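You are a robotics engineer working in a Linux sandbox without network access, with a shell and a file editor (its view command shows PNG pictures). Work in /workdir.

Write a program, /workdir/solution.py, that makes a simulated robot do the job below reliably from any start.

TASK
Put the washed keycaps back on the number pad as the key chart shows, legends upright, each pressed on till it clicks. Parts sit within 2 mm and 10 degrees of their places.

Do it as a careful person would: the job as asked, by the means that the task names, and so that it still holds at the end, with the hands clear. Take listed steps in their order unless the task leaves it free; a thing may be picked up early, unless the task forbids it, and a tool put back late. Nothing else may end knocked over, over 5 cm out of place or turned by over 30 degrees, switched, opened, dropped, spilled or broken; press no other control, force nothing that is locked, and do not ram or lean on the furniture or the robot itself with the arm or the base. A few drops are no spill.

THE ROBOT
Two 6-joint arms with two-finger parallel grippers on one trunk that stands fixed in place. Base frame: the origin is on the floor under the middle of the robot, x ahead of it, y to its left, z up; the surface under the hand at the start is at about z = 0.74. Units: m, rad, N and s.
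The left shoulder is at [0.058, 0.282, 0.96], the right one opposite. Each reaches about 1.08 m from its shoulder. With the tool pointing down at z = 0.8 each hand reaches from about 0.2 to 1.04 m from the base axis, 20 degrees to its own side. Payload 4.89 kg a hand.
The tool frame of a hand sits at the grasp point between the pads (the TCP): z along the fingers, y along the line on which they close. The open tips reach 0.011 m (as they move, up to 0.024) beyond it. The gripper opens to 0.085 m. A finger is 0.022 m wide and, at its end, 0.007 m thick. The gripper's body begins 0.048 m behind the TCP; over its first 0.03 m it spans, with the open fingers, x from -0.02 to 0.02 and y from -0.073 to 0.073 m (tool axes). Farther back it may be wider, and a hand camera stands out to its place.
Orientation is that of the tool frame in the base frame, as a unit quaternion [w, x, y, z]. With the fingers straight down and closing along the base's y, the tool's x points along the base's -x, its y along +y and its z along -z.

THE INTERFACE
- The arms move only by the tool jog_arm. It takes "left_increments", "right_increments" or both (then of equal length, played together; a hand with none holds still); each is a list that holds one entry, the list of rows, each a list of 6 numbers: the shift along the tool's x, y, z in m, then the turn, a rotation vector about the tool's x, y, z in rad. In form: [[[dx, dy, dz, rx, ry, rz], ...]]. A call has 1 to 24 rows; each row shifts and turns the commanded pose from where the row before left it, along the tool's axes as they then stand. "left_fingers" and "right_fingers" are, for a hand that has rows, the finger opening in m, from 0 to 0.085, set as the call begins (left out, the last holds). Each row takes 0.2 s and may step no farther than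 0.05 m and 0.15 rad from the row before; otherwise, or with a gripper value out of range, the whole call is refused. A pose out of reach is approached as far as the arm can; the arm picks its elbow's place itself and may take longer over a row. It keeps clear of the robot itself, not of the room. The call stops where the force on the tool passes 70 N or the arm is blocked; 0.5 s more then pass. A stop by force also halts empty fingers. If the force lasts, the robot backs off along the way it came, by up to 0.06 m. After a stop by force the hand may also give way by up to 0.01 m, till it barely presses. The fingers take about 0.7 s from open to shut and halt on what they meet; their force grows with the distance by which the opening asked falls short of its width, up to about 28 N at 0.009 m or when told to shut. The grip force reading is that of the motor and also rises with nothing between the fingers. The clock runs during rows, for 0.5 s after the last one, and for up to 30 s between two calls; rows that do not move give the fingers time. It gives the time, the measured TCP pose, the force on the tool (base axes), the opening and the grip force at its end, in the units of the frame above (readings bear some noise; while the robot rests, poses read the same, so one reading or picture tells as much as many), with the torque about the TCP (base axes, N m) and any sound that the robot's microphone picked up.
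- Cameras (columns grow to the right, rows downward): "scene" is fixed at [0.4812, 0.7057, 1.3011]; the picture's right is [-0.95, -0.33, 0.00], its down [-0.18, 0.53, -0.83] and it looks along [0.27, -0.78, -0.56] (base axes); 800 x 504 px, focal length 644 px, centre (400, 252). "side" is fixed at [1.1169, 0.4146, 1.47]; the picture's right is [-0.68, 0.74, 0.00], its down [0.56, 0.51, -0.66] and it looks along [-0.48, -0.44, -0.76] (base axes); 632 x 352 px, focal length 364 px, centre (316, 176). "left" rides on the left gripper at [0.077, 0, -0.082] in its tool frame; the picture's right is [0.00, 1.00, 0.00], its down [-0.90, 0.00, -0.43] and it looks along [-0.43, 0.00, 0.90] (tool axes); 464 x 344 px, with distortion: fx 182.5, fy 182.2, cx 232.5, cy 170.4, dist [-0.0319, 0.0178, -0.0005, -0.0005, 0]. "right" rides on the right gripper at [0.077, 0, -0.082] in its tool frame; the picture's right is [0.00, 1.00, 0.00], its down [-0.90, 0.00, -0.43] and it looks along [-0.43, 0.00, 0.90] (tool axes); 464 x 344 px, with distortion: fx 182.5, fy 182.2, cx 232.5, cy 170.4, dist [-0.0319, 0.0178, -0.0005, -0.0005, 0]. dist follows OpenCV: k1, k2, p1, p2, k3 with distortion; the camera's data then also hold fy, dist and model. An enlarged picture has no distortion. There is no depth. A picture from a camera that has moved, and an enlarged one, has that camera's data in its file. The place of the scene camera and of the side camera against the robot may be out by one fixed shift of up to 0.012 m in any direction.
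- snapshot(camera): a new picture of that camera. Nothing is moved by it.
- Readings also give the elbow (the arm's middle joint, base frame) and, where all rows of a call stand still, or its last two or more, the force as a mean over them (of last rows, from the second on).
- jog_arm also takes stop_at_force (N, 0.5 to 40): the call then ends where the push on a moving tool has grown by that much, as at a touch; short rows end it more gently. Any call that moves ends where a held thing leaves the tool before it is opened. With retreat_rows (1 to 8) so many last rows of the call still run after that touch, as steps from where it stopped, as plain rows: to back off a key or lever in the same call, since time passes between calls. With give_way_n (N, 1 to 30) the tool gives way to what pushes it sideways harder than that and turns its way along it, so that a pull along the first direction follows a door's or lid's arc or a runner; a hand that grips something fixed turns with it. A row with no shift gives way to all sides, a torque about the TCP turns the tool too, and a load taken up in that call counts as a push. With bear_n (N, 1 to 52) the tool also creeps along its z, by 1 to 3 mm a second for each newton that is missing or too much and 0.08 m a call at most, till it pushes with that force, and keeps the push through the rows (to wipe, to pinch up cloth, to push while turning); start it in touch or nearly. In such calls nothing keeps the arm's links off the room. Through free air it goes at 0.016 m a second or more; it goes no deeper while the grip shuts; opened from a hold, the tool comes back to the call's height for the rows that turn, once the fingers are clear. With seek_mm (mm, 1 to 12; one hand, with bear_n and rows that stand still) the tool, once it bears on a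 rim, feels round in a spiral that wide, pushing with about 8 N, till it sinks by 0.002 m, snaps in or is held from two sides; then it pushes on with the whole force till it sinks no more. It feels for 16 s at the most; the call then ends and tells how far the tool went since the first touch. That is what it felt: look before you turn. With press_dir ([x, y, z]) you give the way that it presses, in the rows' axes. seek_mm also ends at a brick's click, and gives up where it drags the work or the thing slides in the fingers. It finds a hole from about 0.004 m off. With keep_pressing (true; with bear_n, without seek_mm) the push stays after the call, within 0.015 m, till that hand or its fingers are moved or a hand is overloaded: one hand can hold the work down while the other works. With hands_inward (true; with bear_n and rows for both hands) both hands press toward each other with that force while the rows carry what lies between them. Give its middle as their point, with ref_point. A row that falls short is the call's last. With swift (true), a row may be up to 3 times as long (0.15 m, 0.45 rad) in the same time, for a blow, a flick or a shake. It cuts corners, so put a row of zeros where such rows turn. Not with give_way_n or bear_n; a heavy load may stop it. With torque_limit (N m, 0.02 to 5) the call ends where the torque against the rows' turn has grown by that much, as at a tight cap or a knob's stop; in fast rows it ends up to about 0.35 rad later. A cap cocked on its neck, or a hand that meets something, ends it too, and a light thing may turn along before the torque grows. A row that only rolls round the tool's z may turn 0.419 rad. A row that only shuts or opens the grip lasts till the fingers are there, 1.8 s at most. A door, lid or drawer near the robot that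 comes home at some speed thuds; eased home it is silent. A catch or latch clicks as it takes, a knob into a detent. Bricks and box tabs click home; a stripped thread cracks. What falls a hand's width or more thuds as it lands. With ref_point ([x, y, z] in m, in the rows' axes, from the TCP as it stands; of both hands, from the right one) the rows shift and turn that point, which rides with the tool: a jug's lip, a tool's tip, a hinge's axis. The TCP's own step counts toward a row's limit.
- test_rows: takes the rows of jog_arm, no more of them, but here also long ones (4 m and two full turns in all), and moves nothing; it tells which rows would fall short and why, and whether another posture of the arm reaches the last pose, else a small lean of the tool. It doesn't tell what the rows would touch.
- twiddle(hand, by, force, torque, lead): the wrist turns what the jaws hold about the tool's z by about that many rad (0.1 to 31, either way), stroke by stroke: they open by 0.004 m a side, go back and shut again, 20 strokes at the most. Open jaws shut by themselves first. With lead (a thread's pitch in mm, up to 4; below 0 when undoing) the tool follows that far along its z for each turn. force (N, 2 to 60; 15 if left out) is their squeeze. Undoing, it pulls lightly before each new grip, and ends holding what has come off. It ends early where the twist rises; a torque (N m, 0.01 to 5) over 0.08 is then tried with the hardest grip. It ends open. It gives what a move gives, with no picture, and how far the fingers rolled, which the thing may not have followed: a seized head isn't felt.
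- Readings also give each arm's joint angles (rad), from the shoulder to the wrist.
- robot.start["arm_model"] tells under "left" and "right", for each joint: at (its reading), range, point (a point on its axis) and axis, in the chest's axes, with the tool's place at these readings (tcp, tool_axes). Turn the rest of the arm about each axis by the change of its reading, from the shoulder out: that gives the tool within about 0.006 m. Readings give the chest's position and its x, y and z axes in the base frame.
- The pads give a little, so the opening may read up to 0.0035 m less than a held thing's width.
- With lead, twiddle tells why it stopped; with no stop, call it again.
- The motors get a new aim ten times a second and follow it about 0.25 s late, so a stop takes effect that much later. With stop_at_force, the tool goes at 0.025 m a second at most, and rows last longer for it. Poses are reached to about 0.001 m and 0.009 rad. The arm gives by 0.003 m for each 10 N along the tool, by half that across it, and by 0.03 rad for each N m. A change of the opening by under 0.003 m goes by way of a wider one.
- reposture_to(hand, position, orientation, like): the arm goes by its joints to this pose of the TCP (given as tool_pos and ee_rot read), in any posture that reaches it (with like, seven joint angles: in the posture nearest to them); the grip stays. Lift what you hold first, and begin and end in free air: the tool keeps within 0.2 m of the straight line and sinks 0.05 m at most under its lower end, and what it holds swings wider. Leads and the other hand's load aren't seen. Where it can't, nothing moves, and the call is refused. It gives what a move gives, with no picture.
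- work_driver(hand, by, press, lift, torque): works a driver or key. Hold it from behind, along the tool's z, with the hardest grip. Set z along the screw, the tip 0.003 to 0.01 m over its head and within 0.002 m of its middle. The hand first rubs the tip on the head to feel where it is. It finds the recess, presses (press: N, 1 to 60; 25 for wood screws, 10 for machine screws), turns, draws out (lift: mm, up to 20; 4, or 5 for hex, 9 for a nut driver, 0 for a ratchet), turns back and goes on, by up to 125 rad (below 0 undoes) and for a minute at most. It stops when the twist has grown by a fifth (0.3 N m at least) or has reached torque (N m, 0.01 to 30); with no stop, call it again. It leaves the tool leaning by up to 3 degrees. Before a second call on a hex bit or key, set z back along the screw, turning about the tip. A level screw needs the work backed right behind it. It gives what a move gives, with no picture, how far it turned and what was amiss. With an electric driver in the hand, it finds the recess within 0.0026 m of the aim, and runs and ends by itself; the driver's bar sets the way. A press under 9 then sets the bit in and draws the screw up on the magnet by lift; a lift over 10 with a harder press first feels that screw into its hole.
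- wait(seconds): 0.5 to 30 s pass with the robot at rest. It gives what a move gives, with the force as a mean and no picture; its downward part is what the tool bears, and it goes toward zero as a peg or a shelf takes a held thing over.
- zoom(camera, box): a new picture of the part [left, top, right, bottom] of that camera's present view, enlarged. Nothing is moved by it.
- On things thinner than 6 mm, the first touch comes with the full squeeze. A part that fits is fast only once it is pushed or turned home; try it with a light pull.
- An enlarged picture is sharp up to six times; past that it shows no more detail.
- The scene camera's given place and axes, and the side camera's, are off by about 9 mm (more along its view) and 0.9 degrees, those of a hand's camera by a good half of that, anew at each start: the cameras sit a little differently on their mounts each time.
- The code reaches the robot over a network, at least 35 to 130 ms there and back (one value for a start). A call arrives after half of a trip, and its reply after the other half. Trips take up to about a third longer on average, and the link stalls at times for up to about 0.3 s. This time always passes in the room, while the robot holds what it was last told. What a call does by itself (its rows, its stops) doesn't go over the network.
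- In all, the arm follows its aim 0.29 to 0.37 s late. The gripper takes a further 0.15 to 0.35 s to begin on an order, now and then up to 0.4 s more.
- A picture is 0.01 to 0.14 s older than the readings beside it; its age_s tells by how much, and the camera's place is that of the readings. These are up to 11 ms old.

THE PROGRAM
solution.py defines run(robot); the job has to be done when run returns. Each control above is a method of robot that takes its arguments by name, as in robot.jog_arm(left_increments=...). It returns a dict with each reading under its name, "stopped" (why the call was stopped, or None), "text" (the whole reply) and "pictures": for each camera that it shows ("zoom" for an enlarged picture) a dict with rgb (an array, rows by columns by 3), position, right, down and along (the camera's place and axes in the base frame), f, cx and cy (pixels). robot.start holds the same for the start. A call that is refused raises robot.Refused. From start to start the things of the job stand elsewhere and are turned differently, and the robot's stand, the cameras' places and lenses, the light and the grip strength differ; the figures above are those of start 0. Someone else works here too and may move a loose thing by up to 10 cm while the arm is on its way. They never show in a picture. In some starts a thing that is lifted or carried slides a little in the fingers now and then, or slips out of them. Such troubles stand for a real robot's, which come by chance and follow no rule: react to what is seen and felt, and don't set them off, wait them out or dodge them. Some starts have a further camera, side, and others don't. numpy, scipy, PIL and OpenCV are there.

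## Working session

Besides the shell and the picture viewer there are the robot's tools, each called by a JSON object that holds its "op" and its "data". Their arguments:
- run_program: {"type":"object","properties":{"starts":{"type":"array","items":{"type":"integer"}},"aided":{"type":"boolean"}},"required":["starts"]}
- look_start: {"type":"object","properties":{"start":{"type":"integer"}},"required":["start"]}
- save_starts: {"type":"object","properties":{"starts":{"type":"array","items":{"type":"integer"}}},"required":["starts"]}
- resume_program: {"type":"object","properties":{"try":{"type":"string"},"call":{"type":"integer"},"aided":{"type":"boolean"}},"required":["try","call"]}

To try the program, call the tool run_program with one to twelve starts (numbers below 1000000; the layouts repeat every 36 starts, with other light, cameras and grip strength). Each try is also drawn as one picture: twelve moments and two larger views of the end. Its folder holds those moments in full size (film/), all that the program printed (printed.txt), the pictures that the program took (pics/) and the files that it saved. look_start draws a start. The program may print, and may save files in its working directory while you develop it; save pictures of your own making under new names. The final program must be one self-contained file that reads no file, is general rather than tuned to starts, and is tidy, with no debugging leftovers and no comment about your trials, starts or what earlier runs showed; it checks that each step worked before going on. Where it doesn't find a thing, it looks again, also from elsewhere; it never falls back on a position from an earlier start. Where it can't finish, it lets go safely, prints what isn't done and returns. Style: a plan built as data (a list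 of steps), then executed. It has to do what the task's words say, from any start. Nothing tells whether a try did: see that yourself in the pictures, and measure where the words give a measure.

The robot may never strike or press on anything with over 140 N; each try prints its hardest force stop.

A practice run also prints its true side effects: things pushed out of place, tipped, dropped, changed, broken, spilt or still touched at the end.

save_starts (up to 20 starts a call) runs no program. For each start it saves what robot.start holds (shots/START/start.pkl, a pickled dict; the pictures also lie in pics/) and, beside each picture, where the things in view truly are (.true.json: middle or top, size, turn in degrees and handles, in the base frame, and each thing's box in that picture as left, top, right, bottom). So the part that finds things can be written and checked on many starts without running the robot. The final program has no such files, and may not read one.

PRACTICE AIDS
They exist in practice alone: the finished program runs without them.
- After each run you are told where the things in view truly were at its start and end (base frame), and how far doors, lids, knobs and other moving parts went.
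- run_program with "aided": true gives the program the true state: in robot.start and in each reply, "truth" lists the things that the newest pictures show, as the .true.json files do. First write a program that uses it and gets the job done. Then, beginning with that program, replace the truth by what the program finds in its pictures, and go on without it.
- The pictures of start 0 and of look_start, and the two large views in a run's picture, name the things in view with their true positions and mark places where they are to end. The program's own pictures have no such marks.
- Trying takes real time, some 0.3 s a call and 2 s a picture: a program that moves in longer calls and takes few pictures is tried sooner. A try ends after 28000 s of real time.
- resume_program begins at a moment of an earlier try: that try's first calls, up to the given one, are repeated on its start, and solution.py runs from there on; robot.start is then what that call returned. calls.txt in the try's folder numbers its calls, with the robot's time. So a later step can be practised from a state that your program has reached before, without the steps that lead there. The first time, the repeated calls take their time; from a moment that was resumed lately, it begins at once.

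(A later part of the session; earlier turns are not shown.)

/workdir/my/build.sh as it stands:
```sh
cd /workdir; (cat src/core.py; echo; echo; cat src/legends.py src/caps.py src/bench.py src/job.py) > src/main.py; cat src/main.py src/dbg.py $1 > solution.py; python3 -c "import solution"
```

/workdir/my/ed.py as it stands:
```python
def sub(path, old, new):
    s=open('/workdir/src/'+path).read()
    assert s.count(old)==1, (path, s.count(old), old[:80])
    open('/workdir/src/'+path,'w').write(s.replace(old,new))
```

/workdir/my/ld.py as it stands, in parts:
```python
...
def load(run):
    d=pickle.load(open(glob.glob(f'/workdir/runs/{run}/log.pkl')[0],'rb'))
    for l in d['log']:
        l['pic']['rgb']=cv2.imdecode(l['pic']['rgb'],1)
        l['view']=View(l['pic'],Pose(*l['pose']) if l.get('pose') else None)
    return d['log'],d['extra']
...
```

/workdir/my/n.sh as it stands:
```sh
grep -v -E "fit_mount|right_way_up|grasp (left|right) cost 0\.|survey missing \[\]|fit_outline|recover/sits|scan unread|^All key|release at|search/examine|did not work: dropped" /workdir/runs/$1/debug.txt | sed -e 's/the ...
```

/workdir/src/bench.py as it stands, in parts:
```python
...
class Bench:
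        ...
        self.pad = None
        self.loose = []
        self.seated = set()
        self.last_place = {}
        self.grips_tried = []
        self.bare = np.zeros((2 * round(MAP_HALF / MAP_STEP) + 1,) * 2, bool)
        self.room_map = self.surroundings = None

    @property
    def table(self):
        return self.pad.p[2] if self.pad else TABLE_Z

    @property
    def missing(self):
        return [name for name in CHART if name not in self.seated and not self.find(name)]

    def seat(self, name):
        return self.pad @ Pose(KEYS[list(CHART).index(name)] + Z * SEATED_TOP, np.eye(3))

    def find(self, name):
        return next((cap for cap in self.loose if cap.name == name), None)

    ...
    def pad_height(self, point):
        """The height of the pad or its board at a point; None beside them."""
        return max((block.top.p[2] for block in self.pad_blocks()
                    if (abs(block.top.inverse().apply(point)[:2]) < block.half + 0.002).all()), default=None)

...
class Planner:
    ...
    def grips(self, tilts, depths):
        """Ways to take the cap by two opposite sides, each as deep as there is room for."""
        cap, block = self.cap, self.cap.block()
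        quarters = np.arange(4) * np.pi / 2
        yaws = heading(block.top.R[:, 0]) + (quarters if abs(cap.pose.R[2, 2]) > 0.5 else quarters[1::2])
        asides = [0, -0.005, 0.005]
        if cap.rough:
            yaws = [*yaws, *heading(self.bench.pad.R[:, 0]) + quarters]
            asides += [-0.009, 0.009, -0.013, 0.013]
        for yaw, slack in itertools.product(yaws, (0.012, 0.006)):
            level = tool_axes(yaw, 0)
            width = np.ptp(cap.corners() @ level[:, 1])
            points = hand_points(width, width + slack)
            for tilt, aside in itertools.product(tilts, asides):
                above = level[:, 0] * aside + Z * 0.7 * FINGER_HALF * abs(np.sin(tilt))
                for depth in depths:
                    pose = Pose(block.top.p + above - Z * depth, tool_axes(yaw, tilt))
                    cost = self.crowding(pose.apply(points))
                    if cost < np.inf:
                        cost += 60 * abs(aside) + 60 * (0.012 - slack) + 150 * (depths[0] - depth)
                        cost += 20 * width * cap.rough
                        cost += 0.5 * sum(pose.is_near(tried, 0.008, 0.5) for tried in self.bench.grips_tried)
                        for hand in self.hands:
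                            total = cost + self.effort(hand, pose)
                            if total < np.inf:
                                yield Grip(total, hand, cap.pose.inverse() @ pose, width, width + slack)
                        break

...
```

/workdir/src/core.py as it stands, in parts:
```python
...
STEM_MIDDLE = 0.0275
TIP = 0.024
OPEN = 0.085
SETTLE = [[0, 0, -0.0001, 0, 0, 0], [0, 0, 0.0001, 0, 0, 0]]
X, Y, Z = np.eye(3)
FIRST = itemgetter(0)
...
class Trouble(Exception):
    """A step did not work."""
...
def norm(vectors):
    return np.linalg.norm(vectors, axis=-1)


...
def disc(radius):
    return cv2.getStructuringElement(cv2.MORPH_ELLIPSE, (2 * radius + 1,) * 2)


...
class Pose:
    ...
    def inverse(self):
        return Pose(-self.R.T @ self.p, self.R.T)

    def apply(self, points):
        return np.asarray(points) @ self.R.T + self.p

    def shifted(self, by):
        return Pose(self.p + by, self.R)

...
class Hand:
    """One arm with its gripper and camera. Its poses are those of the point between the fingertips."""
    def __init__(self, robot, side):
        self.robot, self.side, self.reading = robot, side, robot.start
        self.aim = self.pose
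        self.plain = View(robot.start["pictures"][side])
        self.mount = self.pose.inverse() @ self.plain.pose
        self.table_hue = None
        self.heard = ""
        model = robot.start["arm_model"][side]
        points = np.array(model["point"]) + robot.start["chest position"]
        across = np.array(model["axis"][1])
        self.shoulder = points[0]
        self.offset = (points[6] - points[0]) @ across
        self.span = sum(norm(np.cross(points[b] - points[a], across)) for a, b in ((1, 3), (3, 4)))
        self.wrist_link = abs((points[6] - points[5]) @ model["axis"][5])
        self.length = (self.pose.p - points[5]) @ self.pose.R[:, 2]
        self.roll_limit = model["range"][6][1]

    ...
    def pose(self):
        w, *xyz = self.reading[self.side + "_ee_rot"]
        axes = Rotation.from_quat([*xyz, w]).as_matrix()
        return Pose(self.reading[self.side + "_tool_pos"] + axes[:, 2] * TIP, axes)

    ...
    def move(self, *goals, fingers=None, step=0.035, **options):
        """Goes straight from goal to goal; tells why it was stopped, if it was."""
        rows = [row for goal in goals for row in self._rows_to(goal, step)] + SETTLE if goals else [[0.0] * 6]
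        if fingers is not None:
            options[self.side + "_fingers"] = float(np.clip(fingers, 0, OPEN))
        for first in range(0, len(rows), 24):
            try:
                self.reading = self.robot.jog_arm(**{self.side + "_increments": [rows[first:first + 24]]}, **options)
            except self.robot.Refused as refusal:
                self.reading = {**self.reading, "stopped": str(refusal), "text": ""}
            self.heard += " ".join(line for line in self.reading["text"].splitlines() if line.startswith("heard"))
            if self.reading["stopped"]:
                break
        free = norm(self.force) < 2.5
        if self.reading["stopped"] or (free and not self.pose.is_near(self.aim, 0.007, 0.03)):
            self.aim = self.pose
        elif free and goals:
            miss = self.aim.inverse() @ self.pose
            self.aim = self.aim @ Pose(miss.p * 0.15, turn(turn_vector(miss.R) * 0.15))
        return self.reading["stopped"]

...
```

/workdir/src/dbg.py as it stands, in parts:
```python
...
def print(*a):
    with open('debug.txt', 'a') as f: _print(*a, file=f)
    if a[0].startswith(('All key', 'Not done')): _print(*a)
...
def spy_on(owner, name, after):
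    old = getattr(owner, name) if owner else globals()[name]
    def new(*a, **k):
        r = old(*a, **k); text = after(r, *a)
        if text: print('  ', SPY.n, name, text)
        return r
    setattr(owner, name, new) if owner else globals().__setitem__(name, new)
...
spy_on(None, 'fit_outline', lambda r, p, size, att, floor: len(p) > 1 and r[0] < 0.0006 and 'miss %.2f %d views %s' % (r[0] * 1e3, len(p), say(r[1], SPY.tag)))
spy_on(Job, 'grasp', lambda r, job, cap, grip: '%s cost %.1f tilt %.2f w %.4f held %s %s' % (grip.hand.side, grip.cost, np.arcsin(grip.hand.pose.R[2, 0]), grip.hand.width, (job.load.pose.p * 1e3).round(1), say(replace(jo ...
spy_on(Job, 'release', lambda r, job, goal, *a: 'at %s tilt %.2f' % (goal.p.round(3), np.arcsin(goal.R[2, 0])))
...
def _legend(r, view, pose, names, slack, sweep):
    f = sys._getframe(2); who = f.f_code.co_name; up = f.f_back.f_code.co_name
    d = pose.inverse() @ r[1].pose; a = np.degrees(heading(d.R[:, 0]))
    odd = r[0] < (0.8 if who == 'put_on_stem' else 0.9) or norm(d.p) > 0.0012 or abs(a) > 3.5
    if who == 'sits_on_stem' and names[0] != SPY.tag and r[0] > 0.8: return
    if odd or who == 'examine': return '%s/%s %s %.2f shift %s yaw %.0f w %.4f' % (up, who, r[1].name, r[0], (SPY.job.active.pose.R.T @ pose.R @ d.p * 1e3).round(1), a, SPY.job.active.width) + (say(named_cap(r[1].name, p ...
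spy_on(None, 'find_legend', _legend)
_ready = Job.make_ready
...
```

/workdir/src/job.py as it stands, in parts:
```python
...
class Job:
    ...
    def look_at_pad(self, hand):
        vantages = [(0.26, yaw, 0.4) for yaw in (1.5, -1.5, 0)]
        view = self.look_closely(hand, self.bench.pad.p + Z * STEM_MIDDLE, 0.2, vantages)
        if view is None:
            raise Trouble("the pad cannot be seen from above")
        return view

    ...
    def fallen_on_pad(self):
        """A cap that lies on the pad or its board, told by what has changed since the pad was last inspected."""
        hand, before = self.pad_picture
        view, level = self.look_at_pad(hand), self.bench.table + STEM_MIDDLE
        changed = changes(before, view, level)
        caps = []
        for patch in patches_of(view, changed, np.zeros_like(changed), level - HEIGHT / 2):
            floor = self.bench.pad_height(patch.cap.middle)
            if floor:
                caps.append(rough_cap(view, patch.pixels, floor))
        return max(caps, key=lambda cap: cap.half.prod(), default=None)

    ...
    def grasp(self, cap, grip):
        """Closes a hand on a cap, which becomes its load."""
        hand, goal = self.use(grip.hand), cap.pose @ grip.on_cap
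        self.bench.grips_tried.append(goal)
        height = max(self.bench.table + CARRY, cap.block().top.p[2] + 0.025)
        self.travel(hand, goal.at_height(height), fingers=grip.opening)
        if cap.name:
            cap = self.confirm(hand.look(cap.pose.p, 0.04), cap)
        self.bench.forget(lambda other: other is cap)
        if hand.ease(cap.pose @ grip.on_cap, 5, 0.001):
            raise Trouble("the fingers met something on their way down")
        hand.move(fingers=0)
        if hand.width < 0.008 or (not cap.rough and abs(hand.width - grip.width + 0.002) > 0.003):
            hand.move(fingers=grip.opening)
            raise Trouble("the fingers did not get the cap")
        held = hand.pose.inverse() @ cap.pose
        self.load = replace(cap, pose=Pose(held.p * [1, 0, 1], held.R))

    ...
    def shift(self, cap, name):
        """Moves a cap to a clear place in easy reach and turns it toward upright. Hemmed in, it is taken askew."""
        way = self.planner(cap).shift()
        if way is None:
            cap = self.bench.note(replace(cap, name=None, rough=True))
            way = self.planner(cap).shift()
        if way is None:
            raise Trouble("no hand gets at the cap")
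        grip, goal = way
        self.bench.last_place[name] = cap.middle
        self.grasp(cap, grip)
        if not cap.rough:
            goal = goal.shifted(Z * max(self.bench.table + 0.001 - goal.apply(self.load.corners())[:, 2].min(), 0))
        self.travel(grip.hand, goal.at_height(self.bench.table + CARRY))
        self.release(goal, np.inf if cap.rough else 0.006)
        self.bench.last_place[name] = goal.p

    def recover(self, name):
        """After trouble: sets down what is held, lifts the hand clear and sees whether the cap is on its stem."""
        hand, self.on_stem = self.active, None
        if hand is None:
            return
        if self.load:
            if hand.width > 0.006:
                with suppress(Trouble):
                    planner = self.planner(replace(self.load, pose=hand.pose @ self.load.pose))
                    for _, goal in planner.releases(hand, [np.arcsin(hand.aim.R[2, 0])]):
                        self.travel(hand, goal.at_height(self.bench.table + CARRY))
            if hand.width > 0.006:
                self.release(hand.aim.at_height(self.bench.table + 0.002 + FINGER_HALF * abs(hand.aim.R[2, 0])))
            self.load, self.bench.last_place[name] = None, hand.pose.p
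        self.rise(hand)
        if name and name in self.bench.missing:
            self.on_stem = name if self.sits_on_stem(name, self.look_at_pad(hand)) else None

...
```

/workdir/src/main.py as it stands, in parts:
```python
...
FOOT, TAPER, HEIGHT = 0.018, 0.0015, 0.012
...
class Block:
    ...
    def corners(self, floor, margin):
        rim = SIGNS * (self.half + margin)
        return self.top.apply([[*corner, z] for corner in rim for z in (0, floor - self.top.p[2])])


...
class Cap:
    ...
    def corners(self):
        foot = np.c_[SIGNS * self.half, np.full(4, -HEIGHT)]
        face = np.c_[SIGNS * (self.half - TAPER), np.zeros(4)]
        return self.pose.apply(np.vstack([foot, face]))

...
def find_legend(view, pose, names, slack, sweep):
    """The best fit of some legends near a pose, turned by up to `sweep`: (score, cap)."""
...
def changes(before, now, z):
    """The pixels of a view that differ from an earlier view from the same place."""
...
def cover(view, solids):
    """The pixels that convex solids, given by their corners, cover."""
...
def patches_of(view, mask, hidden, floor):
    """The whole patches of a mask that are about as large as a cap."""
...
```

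```bash
cd /workdir/my; grep -c DROP ../runs/025*/debug.txt | sed 's/.*start//' | tr '\n' ' '; for s in 12 17; do echo == $s; sh n.sh 025_start$s 190 | grep -v -E "examine None$|new/examine|stops so far" | sed -e 's/stopped in row.*was asked.*/touch/' | head -24; done; cat ../runs/025_start12/calls.txt | sed -n 92,104p | cut -c1-200
```

```text
12/debug.txt:1 15/debug.txt:7 16/debug.txt:5 17/debug.txt:4 22/debug.txt:6 24/debug.txt:6 3/debug.txt:5 7/debug.txt:4 == 12
#### DROP 82 Num at [-7. 40. 59.] seated 0
   86 find_legend sits_on_stem/sits_on_stem Num 0.21 shift [ 0.1  1.4 -0.1] yaw 5 w 0.0400 true-est [ 88.   38.3 -23.4] yaw -112 tilt 97
   99 examine None at [0.946 0.106 0.749] lean 97 | true-est [ 0.1  0.5 -0.6] yaw 178 tilt 97
   103 grasp right cost 3.6 tilt -0.77 w 0.0176 held [ 5.8  0.  -2.3] None at [0.947 0.106 0.749] lean 97 | true-est [ 0.5 -0.3 -0.6] yaw 178 tilt 97
   >> call 117 203.2 heard: thud | stopped in row 13 (left hand): the held thing left the tool;  [0.8137 0.1012 0.8265]
put_on_stem Num did not work: stopped in row 13 (left hand): the held thing left the tool; 
   122 find_legend sits_on_stem/sits_on_stem Num 0.17 shift [ 1.9 -4.9  0. ] yaw -2 w 0.0400 true-est [-79.   68.3 -25.4] yaw -0 tilt 0
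   >> call 130 224.7 stopped in row 8 (left hand): the held thing left the tool;  [0.8524 0.0714 0.8247]
put_on_stem Num did not work: stopped in row 8 (left hand): the held thing left the tool; 
   134 find_legend sits_on_stem/sits_on_stem Num 0.23 shift [1.3 1.5 0. ] yaw 2 w 0.0398 true-est [-37.   39.3 -23.4] yaw 165 tilt 97
   145 examine None at [0.822 0.108 0.749] lean 97 | true-est [-0.5  0.1 -0.6] yaw -90 tilt 97
   148 grasp left cost 2.7 tilt -0.64 w 0.0175 held [ 1.3 -0.   0.3] None at [0.822 0.108 0.749] lean 97 | true-est [0.2 0.1 0.4] yaw -64 tilt 97
   169 find_legend inspect/sits_on_stem Num 0.82 shift [ 0.3 -0.4 -0. ] yaw 0 w 0.0400 true-est [ 0.   0.3 -0.4] yaw -0 tilt 0
   >> call 179 321.6 stopped in row 24 (left hand): the held thing left the tool;  [0.8504 0.0685 0.8241]
put_on_stem / did not work: stopped in row 24 (left hand): the held thing left the tool; 
   >> call 180 322.9 heard: thud [0.8506 0.0688 0.8242]
   184 find_legend sits_on_stem/sits_on_stem / 0.45 shift [-5.7 -0.5  0. ] yaw 10 w 0.0401 true-est [-239.   690.4 -765.4] yaw 75 tilt 180
make_ready / did not work: the cap was not found
   231 find_legend sits_on_stem/sits_on_stem / 0.37 shift [-4.1 -4.   0.2] yaw 10 w 0.0406 true-est [-239.   690.4 -765.4] yaw 75 tilt 180
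make_ready / did not work: the cap was not found
   280 find_legend sits_on_stem/sits_on_stem / 0.36 shift [-4.1 -4.   0.2] yaw 8 w 0.0402 true-est [-239.   690.4 -765.4] yaw 75 tilt 180
Not done, these caps are not clicked on: /, x, -, 7, 8, 9, +, 4, 5, 6, 1, 2, 3, Enter, 0, Del
real 651 cpu 37
== 17
#### DROP 122 x at [28. 46. 60.] seated 2
   126 find_legend sits_on_stem/sits_on_stem x 0.22 shift [-4.6 -0.1  0. ] yaw 8 w 0.0401 true-est [ 71.9 -31.5 -23.3] yaw -77 tilt 97
   138 examine None at [ 0.93  -0.001  0.748] lean 97 | true-est [ 0.5 -0.4 -0.5] yaw 1 tilt 97
   141 grasp left cost 2.1 tilt -0.64 w 0.0177 held [ 5.7 -0.  -2.7] None at [ 0.93  -0.001  0.748] lean 97 | true-est [0.3 0.6 0.5] yaw -6 tilt 97
#### DROP 182 - at [29. 39. 60.] seated 3
   186 find_legend sits_on_stem/sits_on_stem - 0.30 shift [ 3.2 -1.4  0.1] yaw -8 w 0.0400 true-est [-15.1   1.5  -3.3] yaw -2 tilt 97
   191 fallen_on_pad None rough [16. 20.] at [0.84  0.014 0.777] lean 0 | true-est [ 3.  -0.9 -8.8] yaw -95 tilt 97
   194 grasp left cost 1.7 tilt 0.00 w 0.0176 held [-4.9  0.  -9.5] None rough [16. 20.] at [0.84  0.014 0.777] lean 0 | true-est [ 3.   0.3 -7.8] yaw -92 tilt 96
   >> call 196 375.7 touch
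   209 examine None at [0.717 0.007 0.748] lean 97 | true-est [ 0.   0.2 -0.5] yaw -89 tilt 97
   212 grasp left cost 2.2 tilt -0.64 w 0.0174 held [ 5.3 -0.  -3.4] None at [0.717 0.007 0.748] lean 97 | true-est [ 0.   0.2 -0.5] yaw -89 tilt 97
#### DROP 248 7 at [-51.  -0.  60.] seated 4
   252 find_legend sits_on_stem/sits_on_stem 7 0.32 shift [-5.  -3.1  0. ] yaw -2 w 0.0399 true-est [-13.2  46.4 -25.3] yaw 107 tilt 180
   263 examine None at [0.826 0.114 0.746] lean 180 | true-est [ 0.5  0.5 -0.3] yaw -90 tilt 180
   266 grasp left cost 3.5 tilt -0.77 w 0.0178 held [6.9 0.  7.9] None at [0.825 0.114 0.746] lean 180 | true-est [-0.3 -0.4 -0.3] yaw -90 tilt 179
   281 examine None at [0.799 0.213 0.748] lean 97 | true-est [-0.3  0.1 -0.5] yaw 91 tilt 97
   284 grasp left cost 1.0 tilt -0.38 w 0.0176 held [ 4.8 -0.  -4.4] None at [0.799 0.213 0.748] lean 97 | true-est [-0.4  1.1  0.5] yaw 87 tilt 97
#### DROP 334 9 at [15. 19. 60.] seated 6
   338 find_legend sits_on_stem/sits_on_stem 9 0.47 shift [-0.   2.9 -0.2] yaw -1 w 0.0404 true-est [  1.9 -11.5   0.7] yaw 0 tilt 9
   343 fallen_on_pad None rough [20. 19.] at [0.84  0.02  0.777] lean 0 | true-est [ 1.3 -1.2 -4.8] yaw -91 tilt 9
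make_ready 9 did not work: the fingers did not get the cap
   351 find_legend sits_on_stem/sits_on_stem 9 0.47 shift [ 0.7  2.5 -0. ] yaw -3 w 0.0401 true-est [  0.9 -10.5   0.7] yaw 1 tilt 0
   355 fallen_on_pad None rough [45. 29.] at [0.848 0.026 0.783] lean 0 | true-est [ -8.1  -5.8 -11.3] yaw -129 tilt 0
   >> call 358 726.7 stopped in row 1 (left hand): the held thing left the tool;  [0.8469 0.025  0.8004]
92 140.7 s jog_arm
93 140.7 s zoom
94 142.9 s jog_arm
95 142.9 s zoom
96 146.4 s jog_arm
97 146.5 s zoom
98 149.2 s jog_arm
99 149.2 s zoom
100 158.7 s jog_arm
101 163.9 s jog_arm
102 167.6 s jog_arm
103 168.9 s jog_arm
104 174.4 s jog_arm
```

```bash
cd /workdir && python3 - <<'E'
import sys; sys.path.insert(0,'my')
from ed import sub
sub('core.py', '''OPEN = 0.085
''', '''OPEN = 0.085
LIGHT_SQUEEZE = 0.0013
''')
sub('core.py', '''        self.aim = self.pose
        self.plain =''', '''        self.aim, self.opening = self.pose, self.width
        self.plain =''')
sub('core.py', '''    @property
    def force(self):''', '''    @property
    def holds(self):
        return self.width > self.opening + LIGHT_SQUEEZE / 2

    @property
    def force(self):''')
sub('core.py', '''            options[self.side + "_fingers"] = float(np.clip(fingers, 0, OPEN))''',
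 '''            self.opening = options[self.side + "_fingers"] = float(np.clip(fingers, 0, OPEN))''')
sub('job.py', '''        """Closes a hand on a cap, which becomes its load."""''', '''        """Closes a hand on a cap, which becomes its load, and eases the squeeze so that it cannot shoot out."""''')
sub('job.py', '''            raise Trouble("the fingers met something on their way down")
''', '''            if not cap.rough:
                raise Trouble("the fingers met something on their way down")
            hand.move(hand.pose.shifted(Z * 0.0007))
''')
sub('job.py', '''        held = hand.pose.inverse() @ cap.pose
''', '''        hand.move(fingers=hand.width - LIGHT_SQUEEZE)
        held = hand.pose.inverse() @ cap.pose
''')
sub('job.py', '''            if hand.width > 0.006:
                with''', '''            if hand.holds:
                with''')
sub('job.py', '''            if hand.width > 0.006:
                self.release''', '''            if hand.holds:
                self.release''')
sub('bench.py', '''        asides = [0, -0.005, 0.005]
''', '''        asides, slacks = [0, -0.005, 0.005], [0.012, 0.006]
''')
sub('bench.py', '''            asides += [-0.009, 0.009, -0.013, 0.013]
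''', '''            asides, slacks = asides + [-0.009, 0.009, -0.013, 0.013], slacks + [0.002]
''')
sub('bench.py', '''itertools.product(yaws, (0.012, 0.006))''', '''itertools.product(yaws, slacks)''')
sub('job.py', '''        hand, before = self.pad_picture
        view, level = self.look_at_pad(hand), self.bench.table + STEM_MIDDLE
        changed = changes(before, view, level)
        caps = []
        for patch in patches_of(view, changed, np.zeros_like(changed), level - HEIGHT / 2):
            floor = self.bench.pad_height(patch.cap.middle)
''', '''        bench, (hand, before) = self.bench, self.pad_picture
        view, level = self.look_at_pad(hand), bench.table + STEM_MIDDLE
        readings = [find_legend(view, bench.seat(name), [name], 0.003, 0.1) for name in bench.seated]
        in_place = cover(view, [cap.corners() for score, cap in readings if score > 0.75])
        caps = []
        for patch in patches_of(view, changes(before, view, level), cv2.dilate(in_place, disc(1)), level - HEIGHT / 2):
            floor = bench.pad_height(patch.cap.middle)
''')
sub('dbg.py', """'%s cost %.1f tilt %.2f w %.4f held %s %s' % (grip.hand.side, grip.cost, np.arcsin(grip.hand.pose.R[2, 0]), grip.hand.width,""",
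 """'%s cost %.1f tilt %.2f w %.4f asked %.4f F %.1f held %s %s' % (grip.hand.side, grip.cost, np.arcsin(grip.hand.pose.R[2, 0]), grip.hand.width, grip.hand.opening, grip.hand.reading[grip.hand.side + '_finger_force'],""")
sub('dbg.py', """    if who == 'sits_on_stem' and names[0] != SPY.tag and r[0] > 0.8: return
""", """    if who == 'sits_on_stem' and names[0] != SPY.tag and r[0] > 0.8: return
    if (who == 'fallen_on_pad' or up == 'inspect') and r[0] > 0.75 and abs(a) < 4 or up == 'sits_on_stem': return
""")
E
cat > src/exp9.py <<'E'

_plan = make_plan
def make_plan(job, done, failures): return [s for s in _plan(job, done, failures) if s[1] in ((), ('Num',), ('7',), ('+',))]
_move = Hand.move
def move(h, *g, **k):
    t = SPY.last['clock']; r = _move(h, *g, **k)
    if SPY.tag: print('move', sys._getframe(1).f_code.co_name, len(g), k.get('fingers'), 'dt %.1f w %.4f F %.1f z %.4f' % (SPY.last['clock'] - t, h.width, h.reading[h.side + '_finger_force'], h.pose.p[2]))
    return r
Hand.move = move
E
sh my/build.sh src/exp9.py
```

```text
(no output)
```

{"op": "run_program", "data": {"starts": [17], "aided": true}}

```text
start 17: the program ran to its end; ended at 225 s after 135 calls; force stops 0; side effects: none; picture: runs/026_start17/film.png
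truly, at the start (base frame, m): num lock keycap middle [0.781, -0.235, 0.746], turned -106.0 degrees; divide keycap middle [0.655, 0.045, 0.746], turned -37.0 degrees; times keycap middle [0.883, -0.032, 0.746], turned -118.0 degrees; minus keycap middle [0.726, -0.053, 0.746], turned -53.0 degrees; one keycap middle [0.63, 0.111, 0.746], turned -1.0 degrees; two keycap middle [0.851, -0.086, 0.746], turned -161.0 degrees; three keycap middle [0.937, 0.063, 0.746], turned -28.0 degrees; four keycap middle [0.833, -0.13, 0.746], turned -151.0 degrees; five keycap middle [0.684, 0.125, 0.746], turned 110.0 degrees; six keycap middle [0.913, 0.188, 0.746], turned -99.0 degrees; seven keycap middle [0.712, 0.26, 0.746], turned -146.0 degrees; eight keycap middle [0.808, -0.067, 0.746], turned 25.0 degrees; nine keycap middle [0.875, -0.161, 0.746], turned 151.0 degrees; plus keycap middle [0.804, 0.152, 0.746], turned 13.0 degrees; enter keycap middle [0.803, -0.187, 0.746], turned 11.0 degrees; zero keycap middle [0.695, -0.202, 0.746], turned -147.0 degrees
truly, at the end (base frame, m): num lock keycap middle [0.858, 0.069, 0.771], turned -90.0 degrees; divide keycap middle [0.655, 0.045, 0.746], turned -37.0 degrees; times keycap middle [0.883, -0.032, 0.746], turned -118.0 degrees; minus keycap middle [0.726, -0.053, 0.746], turned -53.0 degrees; one keycap middle [0.63, 0.111, 0.746], turned -1.0 degrees; two keycap middle [0.851, -0.086, 0.746], turned -161.0 degrees; three keycap middle [0.937, 0.063, 0.746], turned -28.0 degrees; four keycap middle [0.833, -0.13, 0.746], turned -151.0 degrees; five keycap middle [0.684, 0.125, 0.746], turned 110.0 degrees; six keycap middle [0.913, 0.188, 0.746], turned -99.0 degrees; seven keycap middle [0.839, 0.069, 0.771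], turned -90.0 degrees; eight keycap middle [0.808, -0.067, 0.746], turned 25.0 degrees; nine keycap middle [0.875, -0.161, 0.746], turned 151.0 degrees; plus keycap middle [0.83, 0.011, 0.771], turned -90.0 degrees; enter keycap middle [0.803, -0.187, 0.746], turned 11.0 degrees; zero keycap middle [0.695, -0.202, 0.746], turned -147.0 degrees
Not done, these caps are not clicked on: /, x, -, 8, 9, 4, 5, 6, 1, 2, 3, Enter, 0, Del
```

```bash
cd /workdir; grep -v "travel 1 0.04\|rise\|press\|park" runs/026_start17/debug.txt | cut -c1-170 | head -50
```

```text
   21 fit_mount 9 views pad [0.82   0.04   0.7404] miss 0.17
   40 fit_mount 9 views pad [0.82   0.04   0.7404] miss 0.38
   72 survey missing []
move travel 1 0.030000000000000044 dt 3.6 w 0.0303 F 0.2 z 0.8007
move ease 1 None dt 4.0 w 0.0303 F 0.1 z 0.7481
move ease 1 None dt 1.3 w 0.0303 F 0.1 z 0.7492
move grasp 0 0 dt 1.6 w 0.0153 F 40.7 z 0.7492
move grasp 0 0.013999999999999999 dt 1.7 w 0.0153 F 2.4 z 0.7492
   79 grasp right cost 0.4 tilt -0.12 w 0.0153 asked 0.0140 F 2.4 held [-0.7 -0.  -3.2] Num at [ 0.781 -0.235  0.746] lean 0 | true-est [ 0.  -0.4 -0.4] yaw 0 tilt 0
move travel 3 None dt 3.6 w 0.0153 F 3.7 z 0.8010
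move ease 1 None dt 2.6 w 0.0153 F 3.9 z 0.7795
move ease 1 None dt 1.3 w 0.0153 F 3.7 z 0.7795
move put_on_stem 0 0.0213 dt 1.4 w 0.0209 F 0.1 z 0.7795
move travel 2 0 dt 2.5 w 0.0001 F 32.6 z 0.7877
   >> call 88 132.9 heard: snap [0.8649 0.0688 0.8023]
move travel 2 0.04 dt 4.4 w 0.0403 F 0.0 z 0.9277
move travel 1 0.02999999999999999 dt 3.2 w 0.0304 F 0.1 z 0.8001
move ease 1 None dt 4.2 w 0.0304 F 0.1 z 0.7470
move ease 1 None dt 1.4 w 0.0304 F 0.1 z 0.7487
move ease 1 None dt 1.4 w 0.0304 F 0.2 z 0.7477
move grasp 0 0 dt 1.4 w 0.0151 F 40.7 z 0.7477
move grasp 0 0.0138 dt 1.7 w 0.0156 F 5.6 z 0.7477
   98 grasp left cost 0.1 tilt 0.00 w 0.0156 asked 0.0138 F 5.6 held [ 0.  -0.  -4.7] 7 at [0.711 0.261 0.746] lean 0 | true-est [ 0.2  0.2 -0.4] yaw -0 tilt 0
move travel 3 None dt 3.8 w 0.0156 F 6.5 z 0.8018
move ease 1 None dt 2.5 w 0.0156 F 6.0 z 0.7781
move ease 1 None dt 1.4 w 0.0156 F 6.8 z 0.7781
move put_on_stem 0 0.0216 dt 1.4 w 0.0220 F 0.0 z 0.7782
move travel 2 0 dt 1.8 w 0.0000 F 32.0 z 0.7847
   >> call 107 170.2 heard: snap [0.8397 0.0687 0.8005]
move travel 2 0.04 dt 2.2 w 0.0400 F 0.2 z 0.9125
   114 right_way_up 2 views, turned -0, [(90, 0.55), (0, -0.04), (180, 0.03), (-90, -0.53)]
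move ease 1 None dt 4.2 w 0.0491 F 0.2 z 0.7487
move grasp 0 0 dt 2.3 w 0.0338 F 41.1 z 0.7490
move grasp 0 0.032499999999999994 dt 1.8 w 0.0338 F 5.7 z 0.7478
   119 grasp left cost 0.0 tilt -0.00 w 0.0338 asked 0.0325 F 5.7 held [-0.1 -0.  -4.6] + at [0.803 0.152 0.746] lean 0 | true-est [ 0.5 -0.2 -0.4] yaw -1 tilt 0
move travel 3 None dt 5.1 w 0.0338 F 5.0 z 0.8011
move ease 1 None dt 2.6 w 0.0338 F 4.7 z 0.7784
move ease 1 None dt 1.4 w 0.0338 F 4.5 z 0.7785
move ease 1 None dt 1.4 w 0.0338 F 5.5 z 0.7784
move put_on_stem 0 0.039799999999999995 dt 1.4 w 0.0396 F 0.0 z 0.7784
move travel 2 0 dt 1.8 w 0.0001 F 33.4 z 0.7850
   >> call 129 211.6 heard: snap [0.8297 0.0117 0.8007]
move travel 2 0.04 dt 5.4 w 0.0400 F 0.1 z 0.9136
Not done, these caps are not clicked on: /, x, -, 8, 9, 4, 5, 6, 1, 2, 3, Enter, 0, Del
real 329 cpu 8
```

```bash
cd /workdir && python3 - <<'E'
import sys; sys.path.insert(0,'my')
from ed import sub
sub('core.py','LIGHT_SQUEEZE = 0.0013','LIGHT_SQUEEZE = 0.0016')
sub('job.py', '''        hand.move(fingers=hand.width - LIGHT_SQUEEZE)
        held =''', '''        held =''')
sub('job.py', '''        if hand.width < 0.008 or (not cap.rough and abs(hand.width - grip.width + 0.002) > 0.003):
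''', '''        hand.move(fingers=hand.width - LIGHT_SQUEEZE)
        fits = hand.width > 0.008 if cap.rough else abs(hand.width - grip.width + 0.002) < 0.003
        if not (hand.holds and fits):
''')
E
cat >> src/dbg.py <<'E'
def _rec(r, job, name):
    t = SPY.truth.get(name)
    if t and name in job.bench.last_place: return 'LIES %s %.0f mm from last place, pad-local %s tilt %s' % (name, 1e3 * norm((t['centre'] - job.bench.last_place[name])[:2]), (job.bench.pad.inverse().apply(t['centre']) * 1e3).round(), t['tilt'])
spy_on(Job, 'recover', _rec)
E
sh my/build.sh
```

```text
(no output)
```

{"op": "run_program", "data": {"starts": [12,14,18,20,21,10,1,5], "aided": true}}

```text
start 12: the program ran to its end; ended at 712 s after 398 calls; force stops 0; side effects: none; picture: runs/027_start12/film.png
truly, at the start (base frame, m): num lock keycap middle [0.91, -0.157, 0.746], turned 26.0 degrees; divide keycap middle [0.795, 0.229, 0.746], turned 96.0 degrees; times keycap middle [0.736, 0.011, 0.746], turned -11.0 degrees; minus keycap middle [0.814, 0.175, 0.746], turned 81.0 degrees; one keycap middle [0.935, 0.134, 0.746], turned 151.0 degrees; two keycap middle [0.783, -0.14, 0.746], turned 127.0 degrees; three keycap middle [0.625, -0.004, 0.746], turned -154.0 degrees; four keycap middle [0.876, 0.123, 0.746], turned 87.0 degrees; five keycap middle [0.699, -0.015, 0.746], turned -172.0 degrees; six keycap middle [0.93, 0.072, 0.746], turned -85.0 degrees; seven keycap middle [0.817, -0.075, 0.746], turned 147.0 degrees; eight keycap middle [0.775, -0.031, 0.746], turned -82.0 degrees; nine keycap middle [0.875, -0.233, 0.746], turned -44.0 degrees; plus keycap middle [0.669, 0.245, 0.746], turned -145.0 degrees; enter keycap middle [0.871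, -0.068, 0.746], turned 63.0 degrees; zero keycap middle [0.719, -0.166, 0.746], turned -5.0 degrees
truly, at the end (base frame, m): num lock keycap middle [0.859, 0.069, 0.771], turned -90.0 degrees; divide keycap middle [0.859, 0.05, 0.771], turned -91.0 degrees; times keycap middle [0.859, 0.031, 0.771], turned -89.0 degrees; minus keycap middle [0.859, 0.011, 0.771], turned -90.0 degrees; one keycap middle [0.801, 0.069, 0.771], turned -91.0 degrees; two keycap middle [0.801, 0.05, 0.771], turned -90.0 degrees; three keycap middle [0.801, 0.031, 0.771], turned -90.0 degrees; four keycap middle [0.82, 0.069, 0.771], turned -90.0 degrees; five keycap middle [0.82, 0.05, 0.771], turned -90.0 degrees; six keycap middle [0.821, 0.031, 0.771], turned -90.0 degrees; seven keycap middle [0.84, 0.069, 0.771], turned -90.0 degrees; eight keycap middle [0.84, 0.05, 0.771], turned -90.0 degrees; nine keycap middle [0.84, 0.031, 0.771], turned -91.0 degrees; plus keycap middle [0.83, 0.011, 0.771], turned -89.0 degrees; enter keycap middle [0.792, 0.011, 0.771], turned -90.0 degrees; zero keycap middle [0.782, 0.059, 0.771], turned -90.0 degrees
All keycaps are clicked on.

start 14: the program ran to its end; ended at 802 s after 472 calls; force stops 0; side effects: none; picture: runs/027_start14/film.png
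truly, at the start (base frame, m): num lock keycap middle [0.914, -0.095, 0.746], turned -60.0 degrees; divide keycap middle [0.632, 0.066, 0.746], turned 152.0 degrees; times keycap middle [0.839, -0.22, 0.746], turned 79.0 degrees; minus keycap middle [0.798, 0.202, 0.746], turned 131.0 degrees; one keycap middle [0.632, 0.209, 0.746], turned 79.0 degrees; two keycap middle [0.724, -0.07, 0.746], turned 124.0 degrees; three keycap middle [0.87, 0.204, 0.746], turned -171.0 degrees; four keycap middle [0.631, 0.141, 0.746], turned 80.0 degrees; five keycap middle [0.788, 0.151, 0.746], turned -4.0 degrees; six keycap middle [0.673, 0.091, 0.746], turned -107.0 degrees; seven keycap middle [0.814, -0.085, 0.746], turned -42.0 degrees; eight keycap middle [0.913, 0.02, 0.746], turned 125.0 degrees; nine keycap middle [0.772, -0.035, 0.746], turned 164.0 degrees; plus keycap middle [0.652, -0.079, 0.746], turned 166.0 degrees; enter keycap middle [0.736, 0.132, 0.746], turned -161.0 degrees; zero keycap middle [0.886, -0.145, 0.746], turned 161.0 degrees
truly, at the end (base frame, m): num lock keycap middle [0.859, 0.069, 0.771], turned -89.0 degrees; divide keycap middle [0.859, 0.049, 0.771], turned -91.0 degrees; times keycap middle [0.933, -0.249, 0.746], turned 79.0 degrees; minus keycap middle [0.859, 0.011, 0.771], turned -89.0 degrees; one keycap middle [0.801, 0.069, 0.771], turned -91.0 degrees; two keycap middle [0.801, 0.049, 0.771], turned -89.0 degrees; three keycap middle [0.801, 0.03, 0.771], turned -90.0 degrees; four keycap middle [0.82, 0.069, 0.771], turned -86.0 degrees; five keycap middle [0.821, 0.049, 0.771], turned -90.0 degrees; six keycap middle [0.821, 0.03, 0.771], turned -90.0 degrees; seven keycap middle [0.84, 0.069, 0.771], turned -91.0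 degrees; eight keycap middle [0.84, 0.049, 0.771], turned -92.0 degrees; nine keycap middle [0.84, 0.03, 0.771], turned -88.0 degrees; plus keycap middle [0.83, 0.011, 0.771], turned -91.0 degrees; enter keycap middle [0.792, 0.011, 0.771], turned -89.0 degrees; zero keycap middle [0.782, 0.059, 0.771], turned -90.0 degrees
Not done, these caps are not clicked on: x

start 18: the program ran to its end; ended at 904 s after 484 calls; force stops 0; side effects: none; picture: runs/027_start18/film.png
truly, at the start (base frame, m): num lock keycap middle [0.631, -0.091, 0.746], turned 83.0 degrees; divide keycap middle [0.7, 0.141, 0.746], turned -125.0 degrees; times keycap middle [0.868, -0.066, 0.746], turned -64.0 degrees; minus keycap middle [0.754, -0.05, 0.746], turned 100.0 degrees; one keycap middle [0.836, -0.028, 0.746], turned 180.0 degrees; two keycap middle [0.907, 0.189, 0.746], turned -132.0 degrees; three keycap middle [0.708, 0.034, 0.746], turned 62.0 degrees; four keycap middle [0.904, 0.131, 0.746], turned 13.0 degrees; five keycap middle [0.731, -0.178, 0.746], turned 34.0 degrees; six keycap middle [0.651, -0.029, 0.746], turned 38.0 degrees; seven keycap middle [0.707, 0.082, 0.746], turned -1.0 degrees; eight keycap middle [0.814, -0.127, 0.746], turned 6.0 degrees; nine keycap middle [0.619, 0.13, 0.746], turned -108.0 degrees; plus keycap middle [0.695, -0.084, 0.746], turned -140.0 degrees; enter keycap middle [0.707, 0.216, 0.746], turned -30.0 degrees; zero keycap middle [0.945, 0.058, 0.746], turned -41.0 degrees
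truly, at the end (base frame, m): num lock keycap middle [0.858, 0.069, 0.771], turned -93.0 degrees; divide keycap middle [0.858, 0.05, 0.771], turned -91.0 degrees; times keycap middle [0.858, 0.03, 0.771], turned -88.0 degrees; minus keycap middle [0.858, 0.011, 0.771], turned -90.0 degrees; one keycap middle [0.801, 0.069, 0.771], turned -91.0 degrees; two keycap middle [0.801, 0.05, 0.771], turned -90.0 degrees; three keycap middle [0.801, 0.03, 0.771], turned -90.0 degrees; four keycap middle [0.82, 0.069, 0.771], turned -91.0 degrees; five keycap middle [0.82, 0.05, 0.771], turned -88.0 degrees; six keycap middle [0.82, 0.03, 0.771], turned -90.0 degrees; seven keycap middle [0.839, 0.069, 0.771], turned -90.0 degrees; eight keycap middle [0.839, 0.05, 0.771], turned -91.0 degrees; nine keycap middle [0.839, 0.03, 0.771], turned -89.0 degrees; plus keycap middle [0.83, 0.011, 0.771], turned -90.0 degrees; enter keycap middle [0.792, 0.011, 0.771], turned -90.0 degrees; zero keycap middle [0.782, 0.059, 0.771], turned -92.0 degrees
All keycaps are clicked on.

start 20: the program ran to its end; ended at 726 s after 385 calls; force stops 0; side effects: none; picture: runs/027_start20/film.png
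truly, at the start (base frame, m): num lock keycap middle [0.8, -0.089, 0.746], turned 98.0 degrees; divide keycap middle [0.763, 0.186, 0.746], turned 31.0 degrees; times keycap middle [0.729, -0.008, 0.746], turned 123.0 degrees; minus keycap middle [0.93, -0.141, 0.746], turned -121.0 degrees; one keycap middle [0.65, 0.226, 0.746], turned 145.0 degrees; two keycap middle [0.723, 0.048, 0.746], turned 158.0 degrees; three keycap middle [0.824, 0.234, 0.746], turned 34.0 degrees; four keycap middle [0.901, 0.16, 0.746], turned -91.0 degrees; five keycap middle [0.868, -0.113, 0.746], turned -60.0 degrees; six keycap middle [0.741, 0.127, 0.746], turned 65.0 degrees; seven keycap middle [0.643, -0.018, 0.746], turned 18.0 degrees; eight keycap middle [0.71, 0.164, 0.746], turned 176.0 degrees; nine keycap middle [0.826, -0.232, 0.746], turned 110.0 degrees; plus keycap middle [0.913, 0.072, 0.746], turned 132.0 degrees; enter keycap middle [0.688, -0.08, 0.746], turned -98.0 degrees; zero keycap middle [0.811, 0.152, 0.746], turned 53.0 degrees
truly, at the end (base frame, m): num lock keycap middle [0.858, 0.069, 0.771], turned -89.0 degrees; divide keycap middle [0.858, 0.05, 0.771], turned -90.0 degrees; times keycap middle [0.858, 0.03, 0.771], turned -90.0 degrees; minus keycap middle [0.858, 0.011, 0.771], turned -90.0 degrees; one keycap middle [0.801, 0.069, 0.771], turned -91.0 degrees; two keycap middle [0.801, 0.05, 0.771], turned -89.0 degrees; three keycap middle [0.801, 0.03, 0.771], turned -90.0 degrees; four keycap middle [0.82, 0.069, 0.771], turned -90.0 degrees; five keycap middle [0.82, 0.05, 0.771], turned -90.0 degrees; six keycap middle [0.82, 0.03, 0.771], turned -90.0 degrees; seven keycap middle [0.839, 0.069, 0.771], turned -90.0 degrees;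 eight keycap middle [0.839, 0.05, 0.771], turned -89.0 degrees; nine keycap middle [0.839, 0.03, 0.771], turned -91.0 degrees; plus keycap middle [0.83, 0.011, 0.771], turned -90.0 degrees; enter keycap middle [0.792, 0.011, 0.771], turned -90.0 degrees; zero keycap middle [0.782, 0.059, 0.771], turned -90.0 degrees
All keycaps are clicked on.

start 21: the program ran to its end; ended at 1074 s after 567 calls; force stops 0; side effects: none; picture: runs/027_start21/film.png
truly, at the start (base frame, m): num lock keycap middle [0.808, -0.137, 0.746], turned 29.0 degrees; divide keycap middle [0.819, 0.169, 0.746], turned -159.0 degrees; times keycap middle [0.727, 0.107, 0.746], turned 31.0 degrees; minus keycap middle [0.97, 0.16, 0.746], turned 109.0 degrees; one keycap middle [0.725, 0.065, 0.746], turned 38.0 degrees; two keycap middle [0.975, 0.047, 0.746], turned 46.0 degrees; three keycap middle [0.684, 0.242, 0.746], turned -32.0 degrees; four keycap middle [0.762, 0.269, 0.746], turned 155.0 degrees; five keycap middle [0.934, -0.227, 0.746], turned 30.0 degrees; six keycap middle [0.835, 0.212, 0.746], turned -128.0 degrees; seven keycap middle [0.69, -0.215, 0.746], turned 40.0 degrees; eight keycap middle [0.905, 0.171, 0.746], turned -149.0 degrees; nine keycap middle [0.725, 0.001, 0.746], turned -127.0 degrees; plus keycap middle [0.632, 0.115, 0.746], turned -48.0 degrees; enter keycap middle [0.955, -0.014, 0.746], turned -98.0 degrees; zero keycap middle [0.81, -0.054, 0.746], turned -161.0 degrees
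truly, at the end (base frame, m): num lock keycap middle [0.859, 0.068, 0.771], turned -90.0 degrees; divide keycap middle [0.859, 0.049, 0.771], turned -90.0 degrees; times keycap middle [0.859, 0.03, 0.771], turned -90.0 degrees; minus keycap middle [0.859, 0.011, 0.771], turned -90.0 degrees; one keycap middle [0.801, 0.068, 0.771], turned -90.0 degrees; two keycap middle [0.801, 0.049, 0.771], turned -91.0 degrees; three keycap middle [0.801, 0.03, 0.771], turned -90.0 degrees; four keycap middle [0.82, 0.068, 0.771], turned -89.0 degrees; five keycap middle [0.82, 0.049, 0.771], turned -89.0 degrees; six keycap middle [0.82, 0.03, 0.771], turned -91.0 degrees; seven keycap middle [0.84, 0.068, 0.771], turned -90.0 degrees; eight keycap middle [0.84, 0.049, 0.771], turned -89.0 degrees; nine keycap middle [0.84, 0.03, 0.771], turned -90.0 degrees; plus keycap middle [0.83, 0.011, 0.771], turned -90.0 degrees; enter keycap middle [0.792, 0.011, 0.771], turned -90.0 degrees; zero keycap middle [0.782, 0.059, 0.771], turned -90.0 degrees
All keycaps are clicked on.

start 10: the program ran to its end; ended at 859 s after 466 calls; force stops 0; side effects: none; picture: runs/027_start10/film.png
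truly, at the start (base frame, m): num lock keycap middle [0.722, 0.07, 0.746], turned -145.0 degrees; divide keycap middle [0.854, 0.336, 0.746], turned 174.0 degrees; times keycap middle [0.751, -0.058, 0.746], turned 49.0 degrees; minus keycap middle [0.76, 0.039, 0.746], turned -3.0 degrees; one keycap middle [0.845, 0.293, 0.746], turned 139.0 degrees; two keycap middle [0.923, -0.06, 0.746], turned 22.0 degrees; three keycap middle [0.801, 0.031, 0.746], turned 108.0 degrees; four keycap middle [0.774, 0.343, 0.746], turned -139.0 degrees; five keycap middle [0.696, 0.344, 0.746], turned -102.0 degrees; six keycap middle [0.765, 0.26, 0.746], turned 178.0 degrees; seven keycap middle [0.886, 0.287, 0.746], turned 144.0 degrees; eight keycap middle [0.808, -0.144, 0.746], turned -131.0 degrees; nine keycap middle [0.852, -0.106, 0.746], turned -140.0 degrees; plus keycap middle [0.868, -0.051, 0.746], turned 27.0 degrees; enter keycap middle [0.663, 0.262, 0.746], turned 53.0 degrees; zero keycap middle [0.666, 0.201, 0.746], turned 132.0 degrees
truly, at the end (base frame, m): num lock keycap middle [0.859, 0.169, 0.771], turned -90.0 degrees; divide keycap middle [0.859, 0.15, 0.771], turned -90.0 degrees; times keycap middle [0.859, 0.131, 0.771], turned -90.0 degrees; minus keycap middle [0.859, 0.111, 0.771], turned -90.0 degrees; one keycap middle [0.801, 0.169, 0.771], turned -90.0 degrees; two keycap middle [0.801, 0.15, 0.771], turned -90.0 degrees; three keycap middle [0.801, 0.131, 0.771], turned -90.0 degrees; four keycap middle [0.82, 0.169, 0.771], turned -90.0 degrees; five keycap middle [0.82, 0.15, 0.771], turned -90.0 degrees; six keycap middle [0.82, 0.131, 0.771], turned -90.0 degrees; seven keycap middle [0.84, 0.169, 0.771], turned -90.0 degrees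; eight keycap middle [0.84, 0.15, 0.771], turned -90.0 degrees; nine keycap middle [0.84, 0.131, 0.771], turned -90.0 degrees; plus keycap middle [0.83, 0.111, 0.771], turned -90.0 degrees; enter keycap middle [0.792, 0.111, 0.771], turned -90.0 degrees; zero keycap middle [0.782, 0.159, 0.771], turned -90.0 degrees
All keycaps are clicked on.

start 1: the program ran to its end; ended at 1025 s after 542 calls; force stops 0; side effects: none; picture: runs/027_start1/film.png
truly, at the start (base frame, m): num lock keycap middle [0.752, -0.023, 0.746], turned -153.0 degrees; divide keycap middle [0.924, 0.017, 0.746], turned -56.0 degrees; times keycap middle [0.746, -0.074, 0.746], turned 158.0 degrees; minus keycap middle [0.956, 0.189, 0.746], turned -144.0 degrees; one keycap middle [0.797, -0.051, 0.746], turned -50.0 degrees; two keycap middle [0.756, 0.205, 0.746], turned 161.0 degrees; three keycap middle [0.706, 0.058, 0.746], turned 136.0 degrees; four keycap middle [0.654, -0.06, 0.746], turned 48.0 degrees; five keycap middle [0.721, 0.017, 0.746], turned -9.0 degrees; six keycap middle [0.734, 0.144, 0.746], turned 128.0 degrees; seven keycap middle [0.667, 0.047, 0.746], turned 91.0 degrees; eight keycap middle [0.637, -0.008, 0.746], turned 115.0 degrees; nine keycap middle [0.931, -0.058, 0.746], turned 53.0 degrees; plus keycap middle [0.856, -0.077, 0.746], turned -105.0 degrees; enter keycap middle [0.856, 0.172, 0.746], turned 152.0 degrees; zero keycap middle [0.868, -0.002, 0.746], turned -150.0 degrees
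truly, at the end (base frame, m): num lock keycap middle [0.858, 0.119, 0.771], turned -90.0 degrees; divide keycap middle [0.858, 0.099, 0.771], turned -91.0 degrees; times keycap middle [0.858, 0.08, 0.771], turned -90.0 degrees; minus keycap middle [0.858, 0.061, 0.771], turned -90.0 degrees; one keycap middle [0.801, 0.119, 0.771], turned -90.0 degrees; two keycap middle [0.801, 0.099, 0.771], turned -89.0 degrees; three keycap middle [0.801, 0.08, 0.771], turned -90.0 degrees; four keycap middle [0.82, 0.119, 0.771], turned -89.0 degrees; five keycap middle [0.82, 0.099, 0.771], turned -90.0 degrees; six keycap middle [0.82, 0.08, 0.771], turned -90.0 degrees; seven keycap middle [0.839, 0.119, 0.771], turned -90.0 degrees; eight keycap middle [0.839, 0.099, 0.771], turned -89.0 degrees; nine keycap middle [0.839, 0.08, 0.771], turned -90.0 degrees; plus keycap middle [0.83, 0.061, 0.771], turned -90.0 degrees; enter keycap middle [0.792, 0.061, 0.771], turned -91.0 degrees; zero keycap middle [0.782, 0.109, 0.771], turned -90.0 degrees
All keycaps are clicked on.

start 5: the program ran to its end; ended at 845 s after 451 calls; force stops 0; side effects: none; picture: runs/027_start5/film.png
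truly, at the start (base frame, m): num lock keycap middle [0.857, -0.25, 0.746], turned 76.0 degrees; divide keycap middle [0.923, 0.099, 0.746], turned -69.0 degrees; times keycap middle [0.819, 0.152, 0.746], turned 117.0 degrees; minus keycap middle [0.69, 0.001, 0.746], turned -86.0 degrees; one keycap middle [0.872, -0.053, 0.746], turned 47.0 degrees; two keycap middle [0.79, -0.126, 0.746], turned -102.0 degrees; three keycap middle [0.633, 0.204, 0.746], turned -25.0 degrees; four keycap middle [0.969, 0.19, 0.746], turned -30.0 degrees; five keycap middle [0.911, -0.234, 0.746], turned -35.0 degrees; six keycap middle [0.682, 0.199, 0.746], turned 5.0 degrees; seven keycap middle [0.871, 0.148, 0.746], turned 150.0 degrees; eight keycap middle [0.794, -0.041, 0.746], turned 105.0 degrees; nine keycap middle [0.667, -0.09, 0.746], turned 41.0 degrees; plus keycap middle [0.745, -0.052, 0.746], turned 52.0 degrees; enter keycap middle [0.837, 0.244, 0.746], turned -49.0 degrees; zero keycap middle [0.651, 0.047, 0.746], turned -171.0 degrees
truly, at the end (base frame, m): num lock keycap middle [0.859, 0.068, 0.771], turned -91.0 degrees; divide keycap middle [0.859, 0.049, 0.771], turned -92.0 degrees; times keycap middle [0.859, 0.03, 0.771], turned -89.0 degrees; minus keycap middle [0.859, 0.011, 0.771], turned -90.0 degrees; one keycap middle [0.801, 0.069, 0.771], turned -91.0 degrees; two keycap middle [0.801, 0.049, 0.771], turned -87.0 degrees; three keycap middle [0.801, 0.03, 0.771], turned -90.0 degrees; four keycap middle [0.821, 0.069, 0.771], turned -90.0 degrees; five keycap middle [0.82, 0.049, 0.771], turned -90.0 degrees; six keycap middle [0.82, 0.03, 0.771], turned -90.0 degrees; seven keycap middle [0.84, 0.068, 0.771], turned -92.0 degrees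; eight keycap middle [0.84, 0.049, 0.771], turned -90.0 degrees; nine keycap middle [0.839, 0.03, 0.771], turned -90.0 degrees; plus keycap middle [0.83, 0.011, 0.771], turned -91.0 degrees; enter keycap middle [0.792, 0.011, 0.771], turned -90.0 degrees; zero keycap middle [0.782, 0.059, 0.771], turned -90.0 degrees
All keycaps are clicked on.
```

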